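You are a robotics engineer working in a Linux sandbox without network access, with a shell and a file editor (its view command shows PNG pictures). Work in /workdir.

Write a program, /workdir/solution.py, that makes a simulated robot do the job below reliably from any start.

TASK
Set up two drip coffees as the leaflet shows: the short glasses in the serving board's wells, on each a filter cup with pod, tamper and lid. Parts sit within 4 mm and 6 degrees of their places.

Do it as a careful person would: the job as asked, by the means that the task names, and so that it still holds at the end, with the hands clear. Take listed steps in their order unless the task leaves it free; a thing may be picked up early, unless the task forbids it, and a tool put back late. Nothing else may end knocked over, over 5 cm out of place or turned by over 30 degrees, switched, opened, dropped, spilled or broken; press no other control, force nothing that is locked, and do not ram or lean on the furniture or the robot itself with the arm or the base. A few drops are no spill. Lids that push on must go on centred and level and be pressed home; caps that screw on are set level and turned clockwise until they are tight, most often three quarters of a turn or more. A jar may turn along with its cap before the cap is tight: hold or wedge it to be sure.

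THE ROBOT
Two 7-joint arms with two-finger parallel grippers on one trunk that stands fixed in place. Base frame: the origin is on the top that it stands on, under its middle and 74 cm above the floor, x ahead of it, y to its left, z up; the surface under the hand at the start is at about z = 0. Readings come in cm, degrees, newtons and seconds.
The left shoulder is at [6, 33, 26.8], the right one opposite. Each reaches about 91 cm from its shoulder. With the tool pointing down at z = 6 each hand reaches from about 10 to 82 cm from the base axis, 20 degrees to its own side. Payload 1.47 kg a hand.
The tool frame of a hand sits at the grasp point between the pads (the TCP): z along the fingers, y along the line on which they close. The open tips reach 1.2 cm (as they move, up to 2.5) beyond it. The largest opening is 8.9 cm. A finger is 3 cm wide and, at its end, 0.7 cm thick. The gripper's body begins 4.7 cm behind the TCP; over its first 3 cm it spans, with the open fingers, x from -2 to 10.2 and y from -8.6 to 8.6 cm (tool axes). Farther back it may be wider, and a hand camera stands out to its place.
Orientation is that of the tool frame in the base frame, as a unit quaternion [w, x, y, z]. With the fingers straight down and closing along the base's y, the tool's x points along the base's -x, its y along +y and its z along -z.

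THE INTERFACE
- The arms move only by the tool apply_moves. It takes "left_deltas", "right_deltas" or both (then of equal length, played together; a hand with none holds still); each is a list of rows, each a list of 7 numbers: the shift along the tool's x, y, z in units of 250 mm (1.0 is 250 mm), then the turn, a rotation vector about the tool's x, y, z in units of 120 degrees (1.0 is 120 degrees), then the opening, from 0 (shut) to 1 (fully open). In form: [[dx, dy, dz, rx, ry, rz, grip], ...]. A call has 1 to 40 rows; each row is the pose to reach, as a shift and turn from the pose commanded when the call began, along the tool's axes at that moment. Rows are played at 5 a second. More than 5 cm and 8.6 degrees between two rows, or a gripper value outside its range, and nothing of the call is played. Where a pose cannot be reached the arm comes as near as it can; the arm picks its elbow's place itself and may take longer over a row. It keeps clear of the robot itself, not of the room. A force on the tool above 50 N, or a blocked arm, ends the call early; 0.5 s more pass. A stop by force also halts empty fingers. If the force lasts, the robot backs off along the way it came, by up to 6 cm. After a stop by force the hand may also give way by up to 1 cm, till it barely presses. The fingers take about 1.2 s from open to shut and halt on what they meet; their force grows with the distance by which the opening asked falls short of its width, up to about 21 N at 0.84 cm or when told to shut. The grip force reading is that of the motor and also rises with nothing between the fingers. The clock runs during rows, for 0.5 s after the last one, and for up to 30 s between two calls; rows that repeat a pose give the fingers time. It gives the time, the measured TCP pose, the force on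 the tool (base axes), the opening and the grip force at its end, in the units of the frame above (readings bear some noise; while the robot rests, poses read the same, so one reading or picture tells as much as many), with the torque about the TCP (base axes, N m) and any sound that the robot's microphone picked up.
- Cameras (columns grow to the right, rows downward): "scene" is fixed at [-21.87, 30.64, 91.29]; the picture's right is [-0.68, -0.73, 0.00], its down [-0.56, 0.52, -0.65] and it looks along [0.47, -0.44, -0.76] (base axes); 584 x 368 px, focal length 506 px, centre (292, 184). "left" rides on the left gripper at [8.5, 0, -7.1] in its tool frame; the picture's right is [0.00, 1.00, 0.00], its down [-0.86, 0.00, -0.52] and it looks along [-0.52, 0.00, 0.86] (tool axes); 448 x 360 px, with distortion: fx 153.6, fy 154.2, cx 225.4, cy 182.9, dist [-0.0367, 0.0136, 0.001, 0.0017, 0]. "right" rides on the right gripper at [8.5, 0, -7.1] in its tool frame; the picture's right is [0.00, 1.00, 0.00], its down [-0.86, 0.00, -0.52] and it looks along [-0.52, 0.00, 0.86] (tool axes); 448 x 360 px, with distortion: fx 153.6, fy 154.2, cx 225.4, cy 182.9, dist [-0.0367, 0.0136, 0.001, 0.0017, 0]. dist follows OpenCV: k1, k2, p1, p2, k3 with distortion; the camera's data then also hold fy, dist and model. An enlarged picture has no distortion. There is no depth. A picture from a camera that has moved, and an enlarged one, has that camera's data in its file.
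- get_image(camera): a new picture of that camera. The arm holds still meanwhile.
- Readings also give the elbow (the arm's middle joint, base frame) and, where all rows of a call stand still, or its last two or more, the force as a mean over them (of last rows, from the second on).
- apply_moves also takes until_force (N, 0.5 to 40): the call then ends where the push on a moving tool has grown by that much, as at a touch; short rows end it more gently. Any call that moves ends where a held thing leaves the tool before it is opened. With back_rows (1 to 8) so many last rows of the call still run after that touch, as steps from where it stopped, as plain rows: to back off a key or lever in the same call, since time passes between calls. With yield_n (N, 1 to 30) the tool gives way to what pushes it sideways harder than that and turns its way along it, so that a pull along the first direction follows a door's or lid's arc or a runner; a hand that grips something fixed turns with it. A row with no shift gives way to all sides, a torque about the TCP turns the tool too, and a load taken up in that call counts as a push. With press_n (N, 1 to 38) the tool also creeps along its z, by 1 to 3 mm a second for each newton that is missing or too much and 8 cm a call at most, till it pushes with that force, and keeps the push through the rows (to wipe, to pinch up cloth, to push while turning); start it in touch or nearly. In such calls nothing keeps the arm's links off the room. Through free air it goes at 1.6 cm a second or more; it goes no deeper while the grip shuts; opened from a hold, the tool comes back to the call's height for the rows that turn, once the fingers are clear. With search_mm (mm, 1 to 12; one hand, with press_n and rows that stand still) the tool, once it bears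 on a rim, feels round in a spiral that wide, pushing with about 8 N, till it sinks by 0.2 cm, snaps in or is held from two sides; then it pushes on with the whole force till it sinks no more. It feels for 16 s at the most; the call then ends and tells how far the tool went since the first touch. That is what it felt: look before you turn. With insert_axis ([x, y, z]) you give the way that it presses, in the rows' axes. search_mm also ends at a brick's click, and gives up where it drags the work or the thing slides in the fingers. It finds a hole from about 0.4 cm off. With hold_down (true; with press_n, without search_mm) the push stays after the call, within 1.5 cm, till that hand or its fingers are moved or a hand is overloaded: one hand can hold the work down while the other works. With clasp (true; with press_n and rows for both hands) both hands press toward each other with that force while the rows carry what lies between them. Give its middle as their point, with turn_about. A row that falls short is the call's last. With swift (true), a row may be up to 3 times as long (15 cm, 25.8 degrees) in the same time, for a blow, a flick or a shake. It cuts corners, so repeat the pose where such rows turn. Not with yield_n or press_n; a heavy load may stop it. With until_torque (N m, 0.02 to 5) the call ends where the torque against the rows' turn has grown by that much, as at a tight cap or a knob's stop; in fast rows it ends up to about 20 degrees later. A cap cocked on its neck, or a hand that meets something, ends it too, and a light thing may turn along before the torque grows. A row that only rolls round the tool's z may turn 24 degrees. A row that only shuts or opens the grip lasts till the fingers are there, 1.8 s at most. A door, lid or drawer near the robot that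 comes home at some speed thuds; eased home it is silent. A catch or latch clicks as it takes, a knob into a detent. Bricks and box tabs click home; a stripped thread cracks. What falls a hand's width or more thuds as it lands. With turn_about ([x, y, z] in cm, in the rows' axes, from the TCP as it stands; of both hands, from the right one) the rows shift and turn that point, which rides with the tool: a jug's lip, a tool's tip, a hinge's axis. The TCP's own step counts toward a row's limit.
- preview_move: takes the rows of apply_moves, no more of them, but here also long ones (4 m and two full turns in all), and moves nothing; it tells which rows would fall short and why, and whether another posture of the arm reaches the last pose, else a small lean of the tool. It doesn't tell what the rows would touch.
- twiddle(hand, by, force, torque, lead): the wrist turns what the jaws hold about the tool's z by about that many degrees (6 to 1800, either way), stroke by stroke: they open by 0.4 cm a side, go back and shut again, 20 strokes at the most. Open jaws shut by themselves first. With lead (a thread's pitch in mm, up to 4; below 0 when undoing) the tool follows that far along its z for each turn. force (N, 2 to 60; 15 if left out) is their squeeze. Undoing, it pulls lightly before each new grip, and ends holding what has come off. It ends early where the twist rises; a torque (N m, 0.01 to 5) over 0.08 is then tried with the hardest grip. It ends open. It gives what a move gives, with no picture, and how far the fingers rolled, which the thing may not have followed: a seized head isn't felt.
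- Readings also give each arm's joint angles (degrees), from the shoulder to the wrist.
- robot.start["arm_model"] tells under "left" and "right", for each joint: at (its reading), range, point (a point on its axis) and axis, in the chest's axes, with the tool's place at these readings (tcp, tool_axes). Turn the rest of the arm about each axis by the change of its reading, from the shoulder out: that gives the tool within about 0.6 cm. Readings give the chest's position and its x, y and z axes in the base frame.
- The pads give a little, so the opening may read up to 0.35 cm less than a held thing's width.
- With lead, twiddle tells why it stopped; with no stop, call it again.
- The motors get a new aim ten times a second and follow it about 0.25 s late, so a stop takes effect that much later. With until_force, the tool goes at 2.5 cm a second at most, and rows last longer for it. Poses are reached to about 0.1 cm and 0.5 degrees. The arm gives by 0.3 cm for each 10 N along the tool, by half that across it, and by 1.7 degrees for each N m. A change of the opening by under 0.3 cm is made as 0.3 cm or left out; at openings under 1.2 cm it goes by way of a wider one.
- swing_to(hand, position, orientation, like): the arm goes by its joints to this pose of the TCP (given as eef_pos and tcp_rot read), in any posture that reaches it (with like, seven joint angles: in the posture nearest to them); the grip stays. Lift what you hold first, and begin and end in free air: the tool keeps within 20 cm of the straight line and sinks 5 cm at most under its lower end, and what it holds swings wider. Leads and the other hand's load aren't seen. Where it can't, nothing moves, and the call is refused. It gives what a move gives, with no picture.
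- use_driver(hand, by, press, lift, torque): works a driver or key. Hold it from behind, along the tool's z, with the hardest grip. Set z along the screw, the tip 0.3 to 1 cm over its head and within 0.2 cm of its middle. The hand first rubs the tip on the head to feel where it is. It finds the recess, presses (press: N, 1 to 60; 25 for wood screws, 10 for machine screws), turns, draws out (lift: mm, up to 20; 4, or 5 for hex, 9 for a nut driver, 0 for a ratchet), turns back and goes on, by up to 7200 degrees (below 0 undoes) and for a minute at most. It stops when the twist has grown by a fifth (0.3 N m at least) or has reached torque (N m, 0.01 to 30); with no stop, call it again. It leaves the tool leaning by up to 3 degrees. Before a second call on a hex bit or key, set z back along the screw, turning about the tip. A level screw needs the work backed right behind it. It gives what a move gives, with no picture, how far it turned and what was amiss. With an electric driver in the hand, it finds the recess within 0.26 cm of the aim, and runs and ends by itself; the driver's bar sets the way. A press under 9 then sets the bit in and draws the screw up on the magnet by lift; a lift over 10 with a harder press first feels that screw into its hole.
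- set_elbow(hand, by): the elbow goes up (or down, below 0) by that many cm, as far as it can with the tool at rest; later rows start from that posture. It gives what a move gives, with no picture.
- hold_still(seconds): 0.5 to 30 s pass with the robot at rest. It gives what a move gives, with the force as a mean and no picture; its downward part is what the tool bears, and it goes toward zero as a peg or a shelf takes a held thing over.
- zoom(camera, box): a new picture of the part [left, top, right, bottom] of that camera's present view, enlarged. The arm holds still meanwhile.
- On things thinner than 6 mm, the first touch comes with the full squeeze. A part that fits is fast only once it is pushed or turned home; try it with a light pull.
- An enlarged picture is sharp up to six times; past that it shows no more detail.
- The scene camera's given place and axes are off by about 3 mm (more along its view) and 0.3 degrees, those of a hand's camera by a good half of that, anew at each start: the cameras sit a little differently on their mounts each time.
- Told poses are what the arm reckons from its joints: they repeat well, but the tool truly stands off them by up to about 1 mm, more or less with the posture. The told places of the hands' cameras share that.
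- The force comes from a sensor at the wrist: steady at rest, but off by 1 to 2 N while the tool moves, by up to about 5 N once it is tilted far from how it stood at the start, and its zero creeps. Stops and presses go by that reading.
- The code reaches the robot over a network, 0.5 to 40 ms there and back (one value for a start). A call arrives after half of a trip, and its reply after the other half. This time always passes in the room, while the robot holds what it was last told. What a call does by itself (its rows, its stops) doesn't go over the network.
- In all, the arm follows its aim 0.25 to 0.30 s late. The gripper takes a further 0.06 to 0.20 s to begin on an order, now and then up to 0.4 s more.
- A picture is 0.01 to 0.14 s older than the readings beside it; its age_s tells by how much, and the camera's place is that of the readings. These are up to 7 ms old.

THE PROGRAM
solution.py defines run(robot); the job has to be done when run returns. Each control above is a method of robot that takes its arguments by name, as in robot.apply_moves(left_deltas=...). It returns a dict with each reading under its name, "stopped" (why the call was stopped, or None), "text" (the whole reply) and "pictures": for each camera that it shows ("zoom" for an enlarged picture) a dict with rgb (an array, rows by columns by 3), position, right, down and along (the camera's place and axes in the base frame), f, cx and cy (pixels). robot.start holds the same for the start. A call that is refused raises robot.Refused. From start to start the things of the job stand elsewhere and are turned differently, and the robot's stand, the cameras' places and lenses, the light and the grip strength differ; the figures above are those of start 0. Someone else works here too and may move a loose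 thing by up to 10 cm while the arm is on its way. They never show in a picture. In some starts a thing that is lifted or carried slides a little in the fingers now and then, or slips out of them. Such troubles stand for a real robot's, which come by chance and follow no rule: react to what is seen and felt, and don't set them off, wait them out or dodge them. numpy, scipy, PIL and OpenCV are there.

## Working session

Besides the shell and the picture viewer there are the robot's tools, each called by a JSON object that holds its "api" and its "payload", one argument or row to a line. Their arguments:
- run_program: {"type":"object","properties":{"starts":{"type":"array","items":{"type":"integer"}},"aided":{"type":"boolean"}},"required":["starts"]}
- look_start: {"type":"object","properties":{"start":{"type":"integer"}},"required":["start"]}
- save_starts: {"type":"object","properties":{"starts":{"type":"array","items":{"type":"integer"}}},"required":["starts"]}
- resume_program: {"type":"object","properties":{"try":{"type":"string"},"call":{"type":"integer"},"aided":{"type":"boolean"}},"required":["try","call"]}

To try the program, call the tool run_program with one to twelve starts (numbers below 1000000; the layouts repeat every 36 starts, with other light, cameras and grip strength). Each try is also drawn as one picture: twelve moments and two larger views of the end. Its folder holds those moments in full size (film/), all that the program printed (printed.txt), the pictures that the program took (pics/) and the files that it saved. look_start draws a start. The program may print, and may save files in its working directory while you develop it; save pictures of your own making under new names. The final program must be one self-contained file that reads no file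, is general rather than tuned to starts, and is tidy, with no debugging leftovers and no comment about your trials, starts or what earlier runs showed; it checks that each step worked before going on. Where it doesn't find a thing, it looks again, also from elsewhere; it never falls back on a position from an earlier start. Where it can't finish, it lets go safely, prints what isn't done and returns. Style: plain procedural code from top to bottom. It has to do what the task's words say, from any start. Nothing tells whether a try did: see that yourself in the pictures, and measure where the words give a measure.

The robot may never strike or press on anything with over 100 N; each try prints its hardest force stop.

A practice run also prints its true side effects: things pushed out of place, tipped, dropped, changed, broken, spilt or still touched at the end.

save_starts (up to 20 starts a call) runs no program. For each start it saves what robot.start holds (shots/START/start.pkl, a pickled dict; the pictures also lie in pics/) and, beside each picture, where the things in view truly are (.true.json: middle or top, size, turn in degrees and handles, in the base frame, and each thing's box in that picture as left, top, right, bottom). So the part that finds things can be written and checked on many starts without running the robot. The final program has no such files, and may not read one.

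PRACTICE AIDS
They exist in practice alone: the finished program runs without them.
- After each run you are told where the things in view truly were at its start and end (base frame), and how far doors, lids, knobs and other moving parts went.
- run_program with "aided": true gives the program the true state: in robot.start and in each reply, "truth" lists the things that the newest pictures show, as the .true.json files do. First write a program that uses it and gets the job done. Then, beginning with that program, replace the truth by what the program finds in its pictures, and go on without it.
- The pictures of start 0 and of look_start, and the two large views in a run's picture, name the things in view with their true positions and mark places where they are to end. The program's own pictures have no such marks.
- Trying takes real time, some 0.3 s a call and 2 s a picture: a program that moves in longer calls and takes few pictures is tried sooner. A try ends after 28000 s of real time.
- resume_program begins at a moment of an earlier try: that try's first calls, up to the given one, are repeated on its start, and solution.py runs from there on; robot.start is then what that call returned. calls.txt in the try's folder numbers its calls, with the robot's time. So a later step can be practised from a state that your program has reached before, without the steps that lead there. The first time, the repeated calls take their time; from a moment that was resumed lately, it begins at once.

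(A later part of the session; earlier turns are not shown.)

```bash
cd /workdir && wc dev/*.py && cat dev/p1_base.py dev/p2_arm.py
```

```text
   41    97  2423 dev/kin.py
   84   421  3136 dev/p1_base.py
  175  1183  9160 dev/p2_arm.py
  120   792  5827 dev/p3_move.py
  196  1397 10289 dev/p4_see.py
   65   370  3196 dev/p5_survey.py
   37   219  2012 dev/wrap.py
   48   145  2385 dev/xlib.py
  766  4624 38428 total
"""Sets up two drip coffees: glasses in the board's wells, then filter cups, pods, tampers and lids.

Lengths are in cm, angles in degrees, and places in the base frame unless said otherwise.
"""
import cv2
import numpy as np
from scipy.optimize import least_squares
from scipy.spatial.distance import cdist
from scipy.spatial.transform import Rotation

HANDS = ("left", "right")
STEPS = ("glass", "cup", "pod", "tamper", "lid")
UP = np.array([0.0, 0.0, 1.0])

# Heights count from a part's underside.
#   width, gape: the opening on the part, and on the way to it
#   pinch, bite: the height at which it is held, and how far the finger tips reach beyond that
#   floor: the lowest that a finger tip may come
#   seat: the height of its underside over the table in the finished coffee
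#   entry: how far above its seat it meets the rim that it goes into
PARTS = {
    "glass": dict(radius=3.0, height=7.8, width=5.9, gape=8.4, pinch=7.0, bite=1.8, floor=3.0, seat=1.2, entry=1.2),
    "cup": dict(radius=4.2, height=5.8, width=5.85, gape=8.4, pinch=5.0, bite=1.8, floor=2.0, seat=8.3, entry=0.7),
    "pod": dict(radius=2.35, height=1.6, width=4.35, gape=6.8, pinch=1.0, bite=0.5, floor=0.25, seat=9.2, entry=4.9),
    "tamper": dict(radius=2.4, height=2.9, width=1.36, gape=4.0, pinch=2.2, bite=0.7, floor=0.6, seat=10.8, entry=3.3),
    "lid": dict(radius=3.1, height=3.0, width=1.56, gape=4.2, pinch=2.4, bite=0.7, floor=1.35, seat=13.4, entry=0.7),
}
BOARD_HALF = np.array([12.5, 5.8])
BOARD_TOP = 2.4
WELL_OFFSET = 6.1
LEAFLET_HALF_WIDTH, LEAFLET_RUN, LEAFLET_DEPTH, LEAFLET_TOP = 21.0, 13.45, 19.3, 26.5
FULL_OPENING = 8.87

READINGS = {}  # the robot's latest readings
ARMS = {}  # for each hand: its kinematics, its camera, the opening asked and what it holds
WORLD = {}  # what has been seen: table, wall, leaflet, board, loose parts and the two stacks


def unit(v):
    return v / np.linalg.norm(v, axis=-1, keepdims=True)


def heading(yaw):
    """The level unit vector(s) at this angle from the base's x."""
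    a = np.radians(yaw)
    return np.stack([np.cos(a), np.sin(a), 0 * a], -1)


def bearing(v):
    return np.degrees(np.arctan2(v[..., 1], v[..., 0]))


def wrap(angle):
    return (angle + 180) % 360 - 180


def lean_of(axis):
    """The angle between an axis and the vertical."""
    return np.degrees(np.arccos(np.clip(axis @ UP, -1, 1)))


def tool_axes(yaw, tilt=0.0):
    """Fingers down, the camera looking toward yaw, and the fingers swung that way by tilt."""
    angles = np.stack(np.broadcast_arrays(yaw, 180.0 - np.asarray(tilt)), -1)
    return Rotation.from_euler("ZY", angles, degrees=True).as_matrix()


def tip_reach(opening):
    """How far the finger tips stand beyond the TCP: their links swing as they close."""
    return np.sqrt(5.5**2 - (3.55 - (FULL_OPENING - opening) / 2) ** 2) - 3.0


def note(reply):
    READINGS.update(reply)
    return reply


def tool_pose(hand):
    w, x, y, z = READINGS[hand + "_tcp_rot"]
    return np.array(READINGS[hand + "_eef_pos"]), Rotation.from_quat([x, y, z, w]).as_matrix()


def posture(hand):
    return np.array(READINGS[hand + "_joint angles"])


# ---------------------------------------------------------------- the arms and the room around them


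def chain(*balls, step=4.0):
    """Balls (x, y, z, radius) strung along a polyline."""
    balls = np.array(balls, float)
    runs = [np.linspace(a, b, int(np.ceil(np.linalg.norm(a[:3] - b[:3]) / step)), endpoint=False)
            for a, b in zip(balls, balls[1:])]
    return np.vstack(runs + [balls[-1]])


# The left arm's links from its shoulder, with all joints at zero; the right arm is its mirror image.
LINKS = [
    chain((0, 0, -21, 5), (0, 0, -12, 5)),
    chain((0, 0, -8, 5), (0, 1, 0, 5.2)),
    chain((0, -7, 0, 5), (0, -7, 11, 5), (0, 0, 11, 5), (0, 0, 19, 4.6)),
    chain((0, 0, 23, 4.6), (5.25, -2, 29.3, 4.8)),
    chain((5.25, 7.5, 29.3, 4.8), (-2.5, 7.5, 37.5, 4.8), (-2.5, 0, 38, 4.6), (-2.5, 0, 44, 4.4)),
    chain((-2.5, 0, 47, 4.4), (-2.5, 6, 58, 3.6), (-2.5, 5.5, 63.5, 4.2)),
    chain((-2.5, 0, 63.5, 4.6), (-10.1, 0, 63, 4.6), (-10.1, 0, 71, 4.4)),
]
MAST = np.vstack([chain((0, 0, 2, 5.5), (0, 0, 6, 5.3)), chain((4, 0, 10.5, 3.4), (-8, 0, 10.5, 3.4), step=2),
                  chain((-2, 0, 14, 2.5), (-16, 0, 72, 2.5)), [(-13, 0, 75, 7)]])


def load_arms(start):
    """Takes each arm's joint axes from the robot's own model and sets them to the zero posture."""
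    chest = np.array(start["chest position"])
    for hand in HANDS:
        model = start["arm_model"][hand]
        arm = ARMS[hand] = dict(point=np.array(model["point"]) + chest, axis=unit(np.array(model["axis"])),
                                tcp=np.array(model["tcp"]) + chest, axes=np.array(model["tool_axes"]).T,
                                limits=np.array(model["range"]).T, opening=FULL_OPENING, load=None, out=False,
                                rest=posture(hand), lens=start["pictures"][hand])
        tcp, axes, points, directions, _ = forward(hand, -np.array(model["at"]))
        arm.update(tcp=tcp[0], axes=axes[0], point=points[0], axis=directions[0])
        mirror = [1, 1 if hand == "left" else -1, 1, 1]
        arm["links"] = [link * mirror + [*arm["point"][0], 0] for link in LINKS]


def forward(hand, q):
    """For postures q: the TCP, the tool's axes, the joints' points and axes, and the links' frames."""
    arm, q = ARMS[hand], np.radians(np.atleast_2d(q))
    turn, shift = np.tile(np.eye(3), (len(q), 1, 1)), np.zeros((len(q), 3))
    points, directions, frames = [], [], []
    for point, axis, angle in zip(arm["point"], arm["axis"], q.T[..., None, None]):
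        frames.append((turn, shift))
        points.append(turn @ point + shift)
        directions.append(turn @ axis)
        k = np.cross(np.eye(3), axis)
        turn = turn @ (np.eye(3) + np.sin(angle) * k + (1 - np.cos(angle)) * (k @ k))
        shift = points[-1] - turn @ point
    return turn @ arm["tcp"] + shift, turn @ arm["axes"], np.stack(points, 1), np.stack(directions, 1), frames


def solve(hand, q, tcp, axes, rounds=25):
    """The postures nearest to q that give these tool poses, and whether each one does."""
    low, high = ARMS[hand]["limits"] + [[3, 3, 3, 18, 3, 45, 3], [-3, -3, -3, -3, -3, -3, -3]]
    q = np.atleast_2d(q)
    for _ in range(rounds):
        now, now_axes, points, directions, _ = forward(hand, q)
        twist = Rotation.from_matrix(axes @ now_axes.transpose(0, 2, 1)).as_rotvec()
        miss = np.hstack([tcp - now, 20 * twist])
        if np.abs(miss).max() < 0.01:
            break
        jac = np.concatenate([np.cross(directions, now[:, None] - points), 20 * directions], 2)
        step = np.degrees(jac @ np.linalg.solve(jac.transpose(0, 2, 1) @ jac + 0.5 * np.eye(6), miss[..., None]))[..., 0]
        q = np.clip(q + step * 25 / np.maximum(25, np.abs(step).max(1, keepdims=True)), low, high)
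    return q, np.linalg.norm(miss, axis=1) < 0.06


def plain_posture(hand, tcp, axes):
    """A first guess for these tool poses: the elbow up and the whole arm in one upright plane."""
    arm = ARMS[hand]
    sense = arm["axis"][0, 2]
    azimuth = bearing(np.atleast_2d(tcp) - arm["point"][0])
    roll = wrap(bearing(np.atleast_2d(axes[..., 1])) + 90 - azimuth)
    q = np.tile([0.0, -10, 0, 130, 0, 55, 0], (len(roll), 1))
    q[:, 0], q[:, 6] = sense * azimuth, np.clip(-sense * roll, -170, 170)
    return q


def hand_balls(opening, load=None):
    """The gripper, its camera and what it holds, as balls in the tool frame."""
    y, tip = opening / 2, tip_reach(opening)
    balls = [chain((0, 0, -14, 4.8), (0, 0, -10, 4.6)), chain((0, -2.5, -8, 3.3), (0, 2.5, -8, 3.3), step=2.5),
             chain((5, 0, -11.5, 1.5), (7.5, 0, -9.5, 1.8), step=2), [(8.9, 0, -7.8, 3.0)]]
    for side in (-1, 1):
        balls.append(chain((0, side * 5, -8, 2.2), (0, side * (y + 2.2), tip - 5.6, 2.1), step=2))
        balls.append(chain((0, side * (y + 0.9), tip - 3.4, 1.3), (0, side * (y + 0.6), tip - 1.4, 0.9), step=1))
        balls += [chain((x, side * (y + 0.35), tip - 3, 0.55), (x, side * (y + 0.35), tip - 0.5, 0.55), step=1.3)
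                  for x in (-1.05, 1.05)]
    if load:
        part = PARTS[load["kind"]]
        rim = circle(load["base"], load["axis"], part["radius"] - 0.5, 0.5, 10)[0]
        balls.append(np.hstack([rim, np.full((len(rim), 1), 0.5)]))
        balls.append([(*(load["base"] + load["axis"] * part["height"] / 2), min(2.8, part["height"] / 2))])
    return np.vstack(balls)


def circle(base, axis, radius, height, count):
    """Points on a ring round the axis (or each of the axes), and the ring's direction at them."""
    u = unit(np.cross(axis, [0.6, 0.8, 1e-6]))[..., None, :]
    v = np.cross(axis[..., None, :], u)
    a = np.linspace(0, 2 * np.pi, count, endpoint=False)[:, None]
    centre = (base + axis * height)[..., None, :]
    return centre + radius * (u * np.cos(a) + v * np.sin(a)), v * np.cos(a) - u * np.sin(a)


def arm_balls(hand, q, opening, load=None):
    """For postures q: each link's balls and then the hand's, as (centres, radii)."""
    tcp, axes, _, _, frames = forward(hand, q)
    shapes = ARMS[hand]["links"] + [hand_balls(opening, load)]
    return [(shape[:, :3] @ turn.transpose(0, 2, 1) + shift[:, None], shape[:, 3])
            for shape, (turn, shift) in zip(shapes, frames + [(axes, tcp)])]


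def joined(balls):
    return np.concatenate([c for c, _ in balls], 1), np.concatenate([r for _, r in balls])


def outside(*gaps):
    """The distance from a solid, given the distances from its faces."""
    gaps = np.stack(np.broadcast_arrays(*gaps))
    return np.linalg.norm(np.maximum(gaps, 0), axis=0) + np.minimum(gaps.max(0), 0)


def in_frame(thing, points):
    """Points along, across and above a thing that stands on the table."""
    d = points - thing["at"]
    return d @ heading(thing["yaw"]), d @ heading(thing["yaw"] + 90), d[..., 2]


def wells():
    board = WORLD["board"]
    return [board["at"] + side * WELL_OFFSET * heading(board["yaw"]) for side in (-1, 1)]


def room_gap(points, skip=None):
    """The distance of points from the wall and from all that stands on the table, but for skip."""
    gaps = [np.full(points.shape[:-1], 50.0)]
    if WORLD["wall"]:
        gaps.append(-in_frame(WORLD["wall"], points)[0] - 1.5)
    if WORLD["leaflet"]:
        back, side, z = in_frame(WORLD["leaflet"], points)
        face = (z * LEAFLET_RUN - back * LEAFLET_TOP) / np.hypot(LEAFLET_RUN, LEAFLET_TOP)
        gaps.append(outside(np.maximum(face, z - LEAFLET_TOP), back - LEAFLET_DEPTH, np.abs(side) - LEAFLET_HALF_WIDTH) - 0.8)
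    pillars = [(p["at"], PARTS[p["kind"]]["radius"], PARTS[p["kind"]]["height"]) for p in WORLD["loose"] if p is not skip]
    if WORLD["board"]:
        x, y, z = in_frame(WORLD["board"], points)
        if skip is None or "kind" in skip:
            gaps.append(outside(np.abs(x) - BOARD_HALF[0], np.abs(y) - BOARD_HALF[1], z - BOARD_TOP))
        for well, stack in zip(wells(), WORLD["stacks"]):
            if stack is not skip:
                pillars += [(well, PARTS[k]["radius"], PARTS[k]["seat"] + PARTS[k]["height"]) for k in stack["parts"]]
    for at, radius, top in pillars:
        gaps.append(outside(np.linalg.norm(points[..., :2] - at[:2], axis=-1) - radius, points[..., 2] - top))
    return np.min(gaps, 0)


def clearance(hand, q, opening, load=None, skip=None):
    """For postures q, the least gap to the room, the mast, the other arm and the arm's own foot."""
    balls = arm_balls(hand, q, opening, load)
    centres, radii = joined(balls[2:])
    above_table = np.where(radii > 1.4, centres[..., 2] - 0.5, 50)
    gap = (np.minimum(room_gap(centres, skip), above_table) - radii).min(1)
    other = HANDS[hand == "left"]
    others, other_radii = joined(arm_balls(other, ARMS[other]["rest"], FULL_OPENING))
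    fixed = np.vstack([MAST, np.column_stack([others[0], other_radii])])
    apart = (cdist(centres.reshape(-1, 3), fixed[:, :3]) - fixed[:, 3]).min(1).reshape(centres.shape[:2]) - radii
    (foot, foot_radii), (wrist, wrist_radii) = joined(balls[:3]), joined(balls[5:])
    own = np.linalg.norm(wrist[:, :, None] - foot[:, None], axis=-1) - wrist_radii[:, None] - foot_radii
    return np.min([gap, apart.min(1) - 0.5, own.min((1, 2))], 0)
```

```bash
cd /workdir && cat dev/p3_move.py dev/p4_see.py
```

```text
# ---------------------------------------------------------------- moving


def rate(hand, path, axes, opening, load=None, skip=None):
    """Rates candidate paths of the TCP: the postures at their first points, and a cost (inf if out of the question)."""
    q, ok = solve(hand, plain_posture(hand, path[0], axes), path[0], axes, 35)
    first, cost, gap = q.copy(), np.zeros(len(q)), np.full(len(q), 50.0)
    for tcp in path:
        live = np.flatnonzero(ok)
        if not len(live):
            break
        q[live], ok[live] = solve(hand, q[live], tcp[live], axes[live])
        gap[live] = np.minimum(gap[live], clearance(hand, q[live], opening, load, skip))
        strain = (np.abs(q[:, 2]) + np.abs(q[:, 4])) / 30 + np.maximum(45 - q[:, 3], 0) / 12 + np.maximum(q[:, 3] - 172, 0) / 3
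        cost = np.maximum(cost, strain + np.abs(q[:, 6]) / 150 + np.maximum(np.abs(q[:, 6]) - 150, 0) / 8)
    return first, np.where(ok & (gap > 0.3), cost + 2 * np.maximum(2.5 - gap, 0) ** 2, np.inf)


def move(robot, hand, tcp=None, axes=None, opening=None, step=2.5, feel=None):
    """Goes straight to a pose; with feel, a push of that many newtons ends it. Returns why it stopped early, if it did."""
    now, now_axes = tool_pose(hand)
    if opening is not None:
        ARMS[hand]["opening"] = opening
    shift = np.zeros(3) if tcp is None else (tcp - now) @ now_axes
    turn = np.zeros(3) if axes is None else Rotation.from_matrix(now_axes.T @ axes).as_rotvec(degrees=True)
    count = int(np.clip(np.ceil(max(np.linalg.norm(shift) / step, np.linalg.norm(turn) / 6)), 1, 40))
    grip = 0.0 if ARMS[hand]["load"] else ARMS[hand]["opening"] / FULL_OPENING
    rows = [[*(shift * k / count / 25).tolist(), *(turn * k / count / 120).tolist(), float(grip)] for k in range(1, count + 1)]
    guard = {"until_force": feel} if feel else {}
    return note(robot.apply_moves(**{hand + "_deltas": rows}, **guard))["stopped"]


def swing(robot, hand, q):
    """Goes to a posture by the joints; False if that is refused or cut short."""
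    tcp, axes = forward(hand, q)[:2]
    x, y, z, w = Rotation.from_matrix(axes[0]).as_quat().tolist()
    try:
        reply = robot.swing_to(hand=hand, position=tcp[0].tolist(), orientation=[w, x, y, z], like=q.tolist())
    except robot.Refused:
        return False
    return not note(reply)["stopped"]


def raised(hand, q, height, radius=None):
    """The posture q with the TCP at least this high, and as near to this radius as the arm allows."""
    tcp, axes = forward(hand, q)[:2]
    out = (tcp[0] - ARMS[hand]["point"][0]) * [1, 1, 0]
    radii = (radius or np.linalg.norm(out)) - np.array([0, 3, 6, 10, 15, 22])
    goals = tcp - out + radii[:, None] * unit(out) + UP * max(height - tcp[0, 2], 0)
    found, ok = solve(hand, np.tile(q, (len(goals), 1)), goals, axes)
    return found[ok.argmax()] if ok.any() else q


def routes(hand, goal):
    """Ways from the present posture to the goal that keep clear of everything, the low and short ones first."""
    arm, start = ARMS[hand], posture(hand)
    ends = forward(hand, [start, goal])[0]
    end_gaps = clearance(hand, [start, goal], arm["opening"], arm["load"])

    def clear(stops):
        q = np.vstack([np.linspace(a, b, int(np.abs(b - a).max() / 2.5) + 4) for a, b in zip([start] + stops, stops)])
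        needed = np.minimum((end_gaps - 0.1 + 0.1 * cdist(forward(hand, q)[0], ends)).min(1), 2.0)
        return (clearance(hand, q, arm["opening"], arm["load"]) >= needed).all()

    if clear([goal]):
        yield [goal]
    for height in np.arange(ends[:, 2].min() + 3, 47, 3.5):
        a, b = raised(hand, start, height), raised(hand, goal, height)
        ways = [[a], [b], [a, b]] + [[a, raised(hand, (a + b) / 2, height, r), b] for r in (30, 44, 58)]
        ways += [[a, raised(hand, a, height, r), raised(hand, b, height, r), b] for r in (32, 46)]
        for way in ways:
            if clear(way + [goal]):
                yield way + [goal]


def travel(robot, hand, goal):
    """Takes the hand to a posture, after the other arm has gone to its rest; False if it does not get there."""
    other = HANDS[hand == "left"]
    if ARMS[other]["out"] and not park(robot, other):
        return False
    ARMS[hand]["out"] = True
    for _ in range(3):
        before = posture(hand)
        for stops, _ in zip(routes(hand, goal), range(6)):
            if all(np.abs(q - posture(hand)).max() < 1 or swing(robot, hand, q) for q in stops):
                return True
            if np.abs(posture(hand) - before).max() > 1:
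                break
        if ARMS[hand]["load"] and not gripping(hand):
            break
    return False


def park(robot, hand):
    if travel(robot, hand, ARMS[hand]["rest"]):
        ARMS[hand]["out"] = False
    return not ARMS[hand]["out"]


def gripping(hand):
    """Whether the fingers still stand as far apart as the part that they took is wide."""
    return READINGS[hand + "_opening"] > 0.6 * PARTS[ARMS[hand]["load"]["kind"]]["width"]


def high_poses(hand, radii, height, tilt):
    """Poses all round the arm's foot with the camera outward: TCPs, axes, postures and costs."""
    azimuth, radius = (a.ravel() for a in np.meshgrid(np.arange(-100.0, 101, 10), radii))
    tcp = ARMS[hand]["point"][0] * [1, 1, 0] + heading(azimuth) * radius[:, None] + UP * height
    axes = tool_axes(azimuth + 180, tilt)
    return tcp, axes, *rate(hand, [tcp], axes, FULL_OPENING)


def choose_rest(hand):
    """Picks the posture in which the arm waits: high, drawn in, and on its own side where the wall allows."""
    tcp, _, q, cost = high_poses(hand, (24.0, 30.0, 36.0, 44.0), 38, 0)
    side = 1 if hand == "left" else -1
    best = np.argmin(cost + np.linalg.norm(tcp[:, :2] - [24, side * 50], axis=1) / 8)
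    return q[best] if np.isfinite(cost[best]) else posture(hand)


# ---------------------------------------------------------------- seeing

# The circular edges (radius, height) by which each thing is known.
RINGS = {
    "well": [(2.72, 0.0)],
    "glass": [(2.96, 7.8), (2.72, 7.8), (2.2, 1.1)],
    "cup": [(2.88, 5.8), (2.68, 5.8), (4.2, 0.95)],
    "pod": [(2.02, 1.6), (2.35, 0.8)],
    "tamper": [(2.4, 0.3)],
    "lid": [(3.1, 0.9)],
}
CAMERA_AT = np.array([8.5, 0.0, -7.1])
CAMERA_AXES = np.array([[0.0, 1.0, 0.0], [-0.856, 0.0, -0.517], [-0.517, 0.0, 0.856]])
TABLE_GRID = np.stack(np.meshgrid(np.arange(-20.0, 130), np.arange(-100.0, 101), [0.0], indexing="ij"), -1)[:, :, 0]


def project(picture, points):
    """The pixels of points in a picture, and whether it shows them above the gripper's body."""
    d = points - picture["position"]
    depth = d @ picture["along"]
    x, y = (d @ picture[side] / np.maximum(depth, 1e-3) for side in ("right", "down"))
    u, v = picture["cx"] + picture["f"] * x, picture["cy"] + picture["f"] * y
    rows, columns = picture["rgb"].shape[:2]
    return u, v, (depth > 0) & (y < 0.72) & (u >= 0) & (v >= 0) & (u <= columns - 1) & (v <= rows - 1)


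def sample(picture, layer, points):
    """A layer's values at the points (0 where they are out of view), and which are in view."""
    u, v, seen = project(picture, points)
    return layer[(v * seen + 0.5).astype(int), (u * seen + 0.5).astype(int)] * seen, seen


def camera_at(hand, tcp, axes):
    """The hand camera's whole view from a tool pose."""
    right, down, along = CAMERA_AXES @ axes.T
    return dict(ARMS[hand]["lens"], position=tcp + axes @ CAMERA_AT, right=right, down=down, along=along)


def hues(rgb):
    """Brightness, green over red and green over blue, the last two as logarithms."""
    red, green, blue = np.moveaxis(np.log(cv2.GaussianBlur(rgb.astype(np.float32), (0, 0), 1) + 3), -1, 0)
    return np.exp(green), green - red, green - blue


def take(robot, hand, box=None):
    """An undistorted picture of a part of the hand's view, with its colours sorted against the table's green."""
    lens = ARMS[hand]["lens"]
    rows, columns = lens["rgb"].shape[:2]
    box = np.clip([0, 0, columns, rows] if box is None else box, [0, 0, 40, 40], [columns - 40, rows - 40, columns, rows])
    picture = robot.zoom(camera=hand, box=[int(b) for b in box])["pictures"]["zoom"]
    _, a, b = hues(lens["rgb"])
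    table = (a > 0.15) & (b > 0.05)
    cast = np.median(a[table]) - 0.35, np.median(b[table]) - 0.22
    light, a, b = hues(picture["rgb"])
    a, b = a - cast[0], b - cast[1]
    picture.update(light=light, redness=-a, green=(a > 0.16) & (b > 0.03) & (light > 25), brown=(a < -0.13) & (light > 12),
                   paper=(np.abs(a) < 0.12) & (b < 0.24) & (light > 90))
    return picture


def take_of(robot, hand, point, size):
    """A picture of a stretch of about this size round a point."""
    view = camera_at(hand, *tool_pose(hand))
    d = point - view["position"]
    depth = max(d @ view["along"], 1.0)
    xy = np.array([d @ view["right"], d @ view["down"]]) / depth
    r2 = min(xy @ xy, 2.0)
    middle = [view["cx"], view["cy"]] + view["f"] * xy * (1 + view["dist"][0] * r2 + view["dist"][1] * r2**2)
    half = view["f"] * size / 2 / depth * np.sqrt(1 + xy**2)
    return take(robot, hand, [*(middle - half), *(middle + half)])


def climb(score, start, spread, rounds=10, count=400):
    """The best-scoring parameters near the start, by drawing samples ever closer round the best ones."""
    random = np.random.default_rng(0)
    mean, cover = np.array(start, float), np.diag(np.square(spread, dtype=float))
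    floor = cover * 1e-5
    for _ in range(rounds):
        tries = random.multivariate_normal(mean, cover, count)
        tries[0] = mean
        best = tries[np.argsort(-score(tries))[:count // 10]]
        mean, cover = best[:count // 40].mean(0), 0.85 * np.cov(best.T) + 0.15 * cover + floor
    return mean, score(mean[None])[0]


def fit_outline(pictures, colour, outline, poses):
    """Finds a flat thing of one colour on the green table, given outline(margin): points just inside and outside it."""

    def score(tries, margin):
        ahead, left = heading(tries[:, 2])[:, None], heading(tries[:, 2] + 90)[:, None]
        base = tries[:, None] * [1, 1, 0]
        total = 0
        for points, sign in zip(outline(margin), (1, -1)):
            world = base + points[:, :1] * ahead + points[:, 1:2] * left + points[:, 2:] * UP
            taken = [sample(p, p[colour].astype(np.int8) - p["green"], world) for p in pictures]
            total = total + sign * (sum(v for v, _ in taken) / (sum(s for _, s in taken) + 1)).mean(1) / 2
        return total

    rough = np.concatenate([score(batch, 2.0) for batch in np.array_split(poses, len(poses) // 4000 + 1)])
    found = [climb(lambda t: score(t, 0.5) + score(t, 1.5), poses[k], (1.5, 1.5, 4), 6, 200) for k in np.argsort(-rough)[:3]]
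    (x, y, yaw), value = max(found, key=lambda f: f[1])
    return dict(at=np.array([x, y, 0.0]), yaw=yaw) if value > 0.5 else None


def table_poses(yaws):
    spots = TABLE_GRID[25:115:3, 35:166:3, :2].reshape(-1, 2)
    return np.array([(x, y, yaw) for x, y in spots[on_table(spots)] for yaw in yaws])


def on_table(points, margin=0.0):
    outline = WORLD["table"]
    return np.array([cv2.pointPolygonTest(outline, (float(p[0]), float(p[1])), True) >= margin for p in points])


def leaflet_outline(margin):
    """In the leaflet's frame, whose origin is the middle of its front foot and whose x runs backward."""
    slope = unit(np.array([LEAFLET_RUN, 0, LEAFLET_TOP]))
    half = LEAFLET_HALF_WIDTH
    edge = [np.array([(0, y, 0) + slope * m for y in np.linspace(-half + 3, half - 3, 7)]
                     + [(0, side * (half - m), 0) + slope * s for side in (-1, 1) for s in (3, 8, 14, 21)])
            for m in (margin, -margin)]
    edge[1][:7, [0, 2]] = -margin, 0
    return edge


def board_outline(margin):
    (a, b), along, across = BOARD_HALF, np.linspace(-0.8, 0.8, 6), (-0.6, 0, 0.6)
    return [np.array([(t * a, side * (b + m), z) for side in (-1, 1) for t in along]
                     + [(side * (a + m), t * b, z) for side in (-1, 1) for t in across])
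            for m, z in ((-margin, BOARD_TOP), (margin + 0.4, BOARD_TOP / 2))]


def map_room(pictures):
    """Finds the table's outline, the leaflet, and the wall along the table's edge behind the leaflet."""
    green = np.any([sample(p, p["green"], TABLE_GRID)[0] for p in pictures], 0).astype(np.uint8)
    _, labels, stats, _ = cv2.connectedComponentsWithStats(cv2.morphologyEx(green, cv2.MORPH_OPEN, np.ones((4, 4))))
    cells = TABLE_GRID[(labels == 1 + stats[1:, cv2.CC_STAT_AREA].argmax()) & (green > 0)]
    WORLD["table"] = cv2.convexHull(cells[:, :2].astype(np.float32))
    WORLD["leaflet"] = fit_outline(pictures, "paper", leaflet_outline, table_poses(np.arange(-130.0, 131, 8)))
    if WORLD["leaflet"]:
        yaws = WORLD["leaflet"]["yaw"] + np.arange(-30, 30, 0.5)
        depth = cells @ heading(yaws).T
        edge = np.percentile(depth, 99.8, axis=0)
        best = (depth > edge - 3).sum(0).argmax()
        WORLD["wall"] = dict(at=heading(yaws[best]) * (edge[best] + 0.5), yaw=yaws[best])


def edge_field(rgb, blur):
    """Edges as complex numbers: twice their direction, and a size near 1 on the crest of any clear edge."""
    smooth = cv2.GaussianBlur(np.log(rgb.astype(np.float32) + 15), (0, 0), blur)
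    gradient = cv2.Sobel(smooth, cv2.CV_32F, 1, 0) + 1j * cv2.Sobel(smooth, cv2.CV_32F, 0, 1)
    power = (np.abs(gradient) ** 2).sum(2)
    crest = cv2.dilate(power, np.ones((2 * int(1.5 * blur + 0.5) + 1,) * 2))
    noise = 5 * np.percentile(power[power > 0], 40)
    return ((gradient**2).sum(2) / np.sqrt((power + noise) * (crest + noise))).astype(np.complex64)


def plan_view(picture, height):
    """The picture's edges as a camera looking straight down from the same place would see them."""
    eye = picture["position"]
    rows, columns = picture["rgb"].shape[:2]
    rays = np.array([picture["along"] + ((u - picture["cx"]) * picture["right"] + (v - picture["cy"]) * picture["down"]) / picture["f"]
                     for u in (0, columns) for v in (0, rows)])
    slopes = np.clip(rays[:, :2] / np.maximum(-rays[:, 2:], 0.05), -1.3, 1.3)
    step = max(1 / picture["f"], 0.05 / (eye[2] - height))
    low = slopes.min(0)
    x, y = np.meshgrid(*(np.arange(a, b + 8 * step, step) for a, b in zip(low, slopes.max(0))))
    u, v, seen = project(picture, eye + np.stack([x, y, -np.ones_like(x)], -1))
    source = cv2.GaussianBlur(picture["rgb"], (0, 0), 0.4 * step * picture["f"])
    flat = cv2.remap(source, u.astype(np.float32), v.astype(np.float32), cv2.INTER_LINEAR, borderMode=cv2.BORDER_REPLICATE)
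    return dict(field=edge_field(flat, 0.9) * seen, low=low, step=step, eye=eye)


def upright(plan, kind, height=0.0, rings=None):
    """Places where an upright thing of this kind, standing at this height, matches the edges: (score, base), best first."""
    rings = rings or RINGS[kind]
    eye, step, low = plan["eye"], plan["step"], plan["low"]
    top, total = eye[2] - height - rings[0][1], 0
    for radius, z in rings:
        depth = eye[2] - height - z
        pixels = radius / depth / step
        offsets = np.arange(-int(pixels) - 2, int(pixels) + 3)
        grid = offsets + 1j * offsets[:, None]
        weight = np.maximum(1 - np.abs(np.abs(grid) - pixels), 0)
        kernel = (weight / weight.sum() * np.exp(2j * np.angle(grid))).astype(np.complex64)
        match = sum(cv2.filter2D(np.ascontiguousarray(part(plan["field"])), -1, np.ascontiguousarray(part(kernel)),
                                 borderType=cv2.BORDER_CONSTANT) for part in (np.real, np.imag))
        scale = top / depth
        aligned = np.column_stack([np.eye(2) * scale, (scale - 1) * low / step])
        total = total + cv2.warpAffine(match, aligned, match.shape[::-1], flags=cv2.INTER_LINEAR | cv2.WARP_INVERSE_MAP) / len(rings)
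    span = 2 * int(1.5 / top / step) + 1
    row, column = np.nonzero((total >= cv2.dilate(total, np.ones((span, span)))) & (total > 0.15))
    found = [(float(total[v, u]), np.array([*(eye[:2] + (low + step * np.array([u, v])) * top), height])) for v, u in zip(row, column)]
    return sorted(found, key=lambda f: -f[0])[:8]
```

```bash
cd /workdir && cat dev/p5_survey.py dev/wrap.py && ls runs && for s in 16 8 2; do echo == $s; ls runs/009_start$s | head -20; cut -c1-220 runs/009_start$s/dev.log | head -70; done
```

```text
# ---------------------------------------------------------------- finding the things


def look_around(robot):
    """Raises both hands, turns their cameras round to map the room, and sends the arms to their rests."""
    pictures = []
    for hand in HANDS:
        tcp = tool_pose(hand)[0]
        move(robot, hand, tcp + UP * max(34 - tcp[2], 0))
        pictures.append(take(robot, hand))
        q = posture(hand)
        for roll in np.sign(q[6]) * np.array([40, -70]):
            swing(robot, hand, np.array([*q[:6], roll]))
            pictures.append(take(robot, hand))
        ARMS[hand]["rest"] = posture(hand)
    map_room(pictures)
    if not WORLD["leaflet"]:
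        raise RuntimeError("the leaflet was not found, so no way over the table is known to be clear")
    WORLD["board"] = fit_outline(pictures, "brown", board_outline, table_poses(np.arange(0.0, 180, 10)))
    dbg('room', WORLD['leaflet'], WORLD['wall'], WORLD['board'])
    for hand in HANDS:
        before, ARMS[hand]["rest"] = ARMS[hand]["rest"], choose_rest(hand)
        if not park(robot, hand):
            ARMS[hand].update(rest=posture(hand), out=False)


def survey(robot, spots, used):
    """Looks down on these spots of the table from as few poses as will do, away from those used before."""
    views = []
    for hand in HANDS:
        for tcp, axes, q, cost in zip(*high_poses(hand, (18.0, 28.0, 38.0, 48.0, 58.0, 64.0), 33, -12)):
            if np.isfinite(cost) and all(np.linalg.norm(tcp - before) > 9 for before in used):
                camera = camera_at(hand, tcp, axes)
                u, v, seen = project(camera, spots)
                steep = lean_of(unit(camera["position"] - spots)) < 42
                views.append((hand, q, tcp, cost, seen & steep & (np.abs(u - camera["cx"]) < 150) & (v > 22) & (v < 185)))
    todo, chosen = np.ones(len(spots), bool), []
    while views and todo.any():
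        best = max(views, key=lambda view: (view[4] & todo).sum() / (1 + 0.1 * view[3]))
        if not (best[4] & todo).any():
            break
        chosen.append((*best[:3], best[4] & todo))
        todo &= ~best[4]
    dbg('survey', len(spots), 'uncovered', spots[todo][:, :2].tolist(), [(c[0], c[2].round().tolist(), c[3].sum()) for c in chosen])
    for hand, q, tcp, covered in sorted(chosen, key=lambda view: (view[0], view[1][0])):
        if not travel(robot, hand, q):
            continue
        used.append(tcp)
        u, v, _ = project(camera_at(hand, *tool_pose(hand)), spots[covered])
        for left in (45, 150, 255):
            for top in (0, 85):
                if ((np.abs(u - left - 75) < 62) & (np.abs(v - top - 60) < 50)).any():
                    picture = take(robot, hand, [left, top, left + 150, top + 120])


def run(robot):
    note(robot.start)
    load_arms(robot.start)
    WORLD.update(table=None, wall=None, leaflet=None, board=None, loose=[], stacks=[dict(parts=[]), dict(parts=[])])
    look_around(robot)
    spots = TABLE_GRID[24:115:4, 40:161:4].reshape(-1, 3)
    spots = spots[on_table(spots, 3) & (room_gap(spots + UP * 3, {}) > 3) & (cdist(spots, [ARMS[h]["point"][0] * [1, 1, 0] for h in HANDS]).min(1) < 90)]
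    survey(robot, spots, [])


# ================= DEV ONLY =================
import json as _json, time as _time, traceback as _tb
_log = open('dev.log', 'w')
_pics = []
def dbg(*a):
    _log.write(f"[{READINGS.get('clock',0):6.1f}] " + ' '.join(np.array2string(x, precision=2, suppress_small=True) if isinstance(x, np.ndarray) else (f'{x:.2f}' if isinstance(x, float) else str(x)) for x in a) + '\n'); _log.flush()
class _Spy:
    def __init__(s, r): s.r = r; s.start = r.start; s.Refused = r.Refused; s.n = 0; s.pic = 0; s.truth = r.start.get('truth')
    def __getattr__(s, name):
        def call(**k):
            s.n += 1
            try: out = getattr(s.r, name)(**k)
            except s.r.Refused as e:
                dbg('REFUSED', s.n, name, str(k)[:200], e); raise
            if name == 'zoom':
                s.pic += 1
                import sys
                f = sys._getframe(1); names = []
                while f and len(names) < 5: names.append(f.f_code.co_name); f = f.f_back
                h = k['camera']
                _pics.append(dict(n=s.pic, call=s.n, hand=h, by=names, truth=out.get('truth'), tcp=READINGS[h+'_eef_pos'], rot=READINGS[h+'_tcp_rot'], opening=READINGS[h+'_opening'], load=(ARMS[h]['load'] or {}).get('kind')))
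                if out.get('truth'): s.truth = out['truth']
            elif name in ('apply_moves', 'swing_to'):
                h = k.get('hand') or ('left' if 'left_deltas' in k else 'right')
                _log.write(f"    #{s.n} {name[:5]} {h[0]} {out[h+'_eef_pos']} q{[round(x) for x in out[h+'_joint angles']]} F{out[h+'_force']} op{out[h+'_opening']} {(out['stopped'] or '')[:90]} {' '.join(f'{a}={b}' for a,b in out.items() if 'sound' in a or 'heard' in a or 'short' in a)}\n"); _log.flush()
            return out
        return call
_run = run
def run(robot):
    global SPY
    SPY = _Spy(robot); t = _time.time()
    try: _run(SPY)
    finally:
        dbg('real time', _time.time() - t, 'cpu', _time.process_time())
        _json.dump(_pics, open('pics.json', 'w'))
004_start1
005_start0
006_start0
007_start0
008_start0
009_start16
009_start2
009_start8
== 16
calls.txt
dev.log
film
film.png
pics
pics.json
printed.txt
solution.py
    #1 apply l [38.13, 8.81, 34.08] q[46, -15, -7, 114, -2, 81, -141] F[-0.2, -0.2, -0.2] op8.89  
    #3 swing l [38.16, 8.81, 34.07] q[42, -15, -4, 114, -1, 81, -41] F[0.1, 0.1, -0.1] op8.89  
    #5 swing l [38.17, 8.88, 34.03] q[41, -15, -3, 114, -1, 81, 69] F[-0.1, 0.1, 0.1] op8.89  
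    #7 apply r [40.44, -22.44, 33.96] q[64, -30, -36, 120, -17, 85, -146] F[0.0, 0.2, -0.1] op8.89  
    #9 swing r [40.47, -22.43, 33.95] q[61, -29, -34, 120, -16, 84, -41] F[0.0, 0.0, 0.0] op8.89  
    #11 swing r [40.48, -22.46, 34.05] q[60, -28, -33, 120, -15, 84, 68] F[0.2, 0.0, 0.1] op8.89  
[  14.0] room {'at': array([59.83076563, 18.84932401,  0.        ]), 'yaw': np.float64(91.8036299461652)} {'at': array([ 3.17656834, 49.17023571,  0.        ]), 'yaw': np.float64(86.3036299461652)} {'at': array([54.69843
    #13 swing r [24.38, -48.37, 38.0] q[-39, -45, -1, 128, 0, 96, 1] F[-0.1, 0.2, 0.1] op8.89  
[  17.7] survey 372 uncovered [] [('right', [27.0, -15.0, 33.0], np.int64(155)), ('right', [66.0, -11.0, 33.0], np.int64(112)), ('right', [22.0, 12.0, 33.0], np.int64(47)), ('left', [22.0, -12.0, 33.0], np.int64(36)), ('
    #14 swing l [66.19, 11.15, 33.0] q[21, 24, -2, 72, 1, 72, -1] F[0.4, 0.4, -0.3] op8.89  
    #18 swing l [22.3, -12.13, 33.0] q[68, -10, 3, 114, 0, 64, 0] F[0.4, 0.1, -0.4] op8.89  
    #23 swing l [38.14, 8.93, 34.01] q[40, -15, -2, 114, -1, 81, 69] F[-0.3, -0.3, 0.0] op8.89  
    #24 swing r [47.6, -56.96, 32.95] q[-30, -9, 0, 114, 0, 64, 0] F[0.0, 0.4, 0.3] op8.89  
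    #26 swing r [66.18, -10.92, 33.06] q[20, 24, 0, 72, 0, 72, 0] F[-0.1, 0.4, 0.4] op8.89  
    #33 swing r [27.4, -15.02, 32.99] q[40, -50, 0, 143, 0, 75, 0] F[0.2, 0.5, 0.3] op8.89  
    #40 swing r [27.43, -15.01, 35.97] q[40, -49, 0, 138, 0, 79, 0] F[0.1, 0.2, 0.6] op8.89  
    #41 swing r [23.2, -8.37, 37.6] q[53, -44, 1, 132, 1, 80, -1] F[0.3, 0.0, 0.4] op8.89  
    #42 swing r [22.45, 12.0, 36.01] q[67, -10, 3, 109, 0, 69, 0] F[0.3, 0.2, 0.2] op8.89  
    #43 swing r [22.37, 12.11, 33.04] q[66, -10, 4, 114, 0, 64, 0] F[0.0, 0.3, 0.5] op8.89  
    #49 swing r [15.61, -6.76, 32.93] q[68, -51, 2, 143, 2, 75, -2] F[0.0, 0.0, 0.3] op8.89  
    #52 swing r [6.1, 14.98, 33.02] q[87, -10, 3, 114, 1, 64, 0] F[0.3, 0.3, 0.1] op8.89  
[  39.4] real time 34.73 cpu 2.19
== 8
calls.txt
dev.log
film
film.png
pics
pics.json
printed.txt
solution.py
    #1 apply l [41.01, 40.15, 34.01] q[-61, -31, 37, 121, 18, 86, 150] F[-0.1, 0.4, 0.0] op8.88  
    #3 swing l [41.04, 40.17, 33.97] q[-58, -30, 35, 121, 17, 85, 41] F[0.0, 0.1, -0.1] op8.88  
    #5 swing l [41.03, 40.19, 33.99] q[-56, -30, 34, 121, 16, 85, -68] F[-0.5, 0.0, 0.1] op8.88  
    #7 apply r [45.92, -5.45, 34.01] q[29, 1, 6, 97, 0, 82, -145] F[-0.2, 0.0, 0.1] op8.88  
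    #9 swing r [45.94, -5.45, 33.98] q[29, 2, 6, 97, 0, 82, -40] F[0.3, -0.1, 0.1] op8.88  
    #11 swing r [45.94, -5.46, 34.03] q[29, 1, 6, 97, 0, 82, 70] F[-0.1, -0.1, 0.2] op8.88  
[  13.9] room {'at': array([61.0721069, -5.7456007,  0.       ]), 'yaw': np.float64(-84.59517402718424)} {'at': array([ 12.09644596, -43.90142651,  -0.        ]), 'yaw': np.float64(-74.59517402718424)} {'at': array([57.3
    #13 swing l [24.35, 48.41, 37.97] q[-39, -45, -1, 129, 0, 96, 1] F[0.1, 0.3, 0.0] op8.88  
    #14 swing r [21.03, 8.35, 38.03] q[69, -7, 1, 99, 0, 87, 0] F[0.2, 0.1, 0.5] op8.88  
[  18.7] survey 401 uncovered [] [('right', [47.0, 16.0, 33.0], np.int64(151)), ('left', [6.0, 15.0, 33.0], np.int64(82)), ('left', [64.0, 33.0, 33.0], np.int64(78)), ('left', [-2.0, -14.0, 33.0], np.int64(45)), ('right'
    #15 swing l [64.01, 32.99, 32.96] q[-5, 10, 5, 91, -1, 66, 1] F[0.0, 0.2, -0.1] op8.88  
    #21 swing l [23.7, 29.88, 32.96] q[10, -73, 0, 150, 0, 90, 0] F[-0.1, 0.0, -0.2] op8.88  
    #25 swing l [24.39, 48.5, 38.0] q[-39, -44, -1, 128, 0, 96, 1] F[-0.2, -0.1, 0.2] op8.88  
    #26 swing r [61.45, -1.07, 32.99] q[30, 24, 1, 72, 0, 72, 0] F[0.2, 0.1, 0.5] op8.88  
    #29 swing r [47.22, 15.96, 33.0] q[49, 24, 2, 72, -1, 72, 0] F[0.2, 0.1, 0.1] op8.88  
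    #36 swing r [22.48, 12.13, 33.03] q[67, -10, 3, 114, 0, 64, -1] F[0.0, 0.1, 0.3] op8.88  
[  33.3] real time 31.20 cpu 3.81
== 2
calls.txt
dev.log
film
film.png
pics
pics.json
printed.txt
solution.py
    #1 apply l [50.11, -2.85, 34.0] q[26, 20, 17, 74, -6, 87, -137] F[-0.2, 0.2, -0.2] op8.87  
    #3 swing l [50.11, -2.92, 34.02] q[27, 20, 16, 74, -5, 87, -40] F[0.2, 0.2, -0.1] op8.87  
    #5 swing l [50.06, -2.87, 34.0] q[29, 20, 13, 74, -4, 87, 69] F[0.0, 0.1, -0.1] op8.87  
    #7 apply r [37.8, -51.68, 34.09] q[-62, -24, 25, 119, 10, 83, 140] F[-0.3, 0.1, 0.4] op8.87  
    #9 swing r [37.8, -51.66, 34.13] q[-61, -24, 24, 119, 10, 83, 40] F[0.0, -0.1, 0.0] op8.87  
    #11 swing r [37.79, -51.67, 34.13] q[-63, -24, 26, 119, 10, 83, -71] F[0.1, 0.0, 0.1] op8.87  
[  15.0] room {'at': array([ 52.50049978, -26.0774879 ,   0.        ]), 'yaw': np.float64(-4.838990019367702)} {'at': array([79.20589236,  5.06789233,  0.        ]), 'yaw': np.float64(3.661009980632298)} {'at': array([ 2
    #13 swing l [24.43, 48.37, 37.99] q[-39, -44, -1, 128, 0, 96, 1] F[0.1, 0.1, 0.2] op8.87  
    #14 swing r [24.34, -48.38, 38.05] q[-39, -45, -1, 128, 0, 96, 1] F[0.2, 0.1, 0.1] op8.87  
[  20.5] survey 414 uncovered [] [('left', [27.0, 15.0, 33.0], np.int64(162)), ('left', [28.0, -27.0, 33.0], np.int64(108)), ('right', [35.0, 17.0, 33.0], np.int64(60)), ('right', [51.0, -49.0, 33.0], np.int64(35)), ('le
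    #15 swing l [53.33, 24.55, 32.98] q[9, -9, 1, 113, 0, 64, 0] F[0.1, -0.2, 0.4] op8.87  
    #17 swing l [51.09, 16.61, 32.96] q[19, -10, 1, 114, 0, 64, 0] F[0.2, -0.1, 0.3] op8.87  
    #23 swing l [27.49, 15.06, 33.04] q[40, -50, 0, 143, 0, 75, 0] F[0.0, -0.2, 0.0] op8.87  
    #30 swing l [15.08, 17.42, 33.02] q[58, -72, 0, 150, 1, 90, -1] F[0.1, -0.3, 0.1] op8.87  
    #34 swing l [25.74, -21.41, 32.98] q[67, 10, 4, 92, -1, 66, 1] F[-0.1, -0.1, 0.2] op8.87  
    #37 swing l [27.82, -27.09, 32.96] q[67, 24, 4, 73, -2, 72, 1] F[0.0, 0.1, 0.2] op8.87  
    #44 swing l [24.44, 48.42, 37.99] q[-39, -44, -1, 128, 0, 96, 1] F[0.2, -0.1, 0.3] op8.87  
    #45 swing r [5.96, -61.02, 32.93] q[-88, -50, -2, 143, -1, 75, 2] F[-0.2, -0.4, 0.2] op8.87  
    #48 swing r [51.08, -49.49, 33.0] q[-20, -9, 0, 114, 0, 64, 0] F[-0.2, -0.5, -0.7] op8.87  
    #53 swing r [34.79, 17.28, 33.01] q[58, 10, 2, 91, 0, 66, 0] F[-0.1, -0.1, -0.2] op8.87  
    #60 swing r [25.92, 21.46, 32.99] q[63, 10, 7, 91, -1, 66, 1] F[0.0, 0.2, -0.2] op8.87  
[  45.2] real time 39.74 cpu 1.61
```

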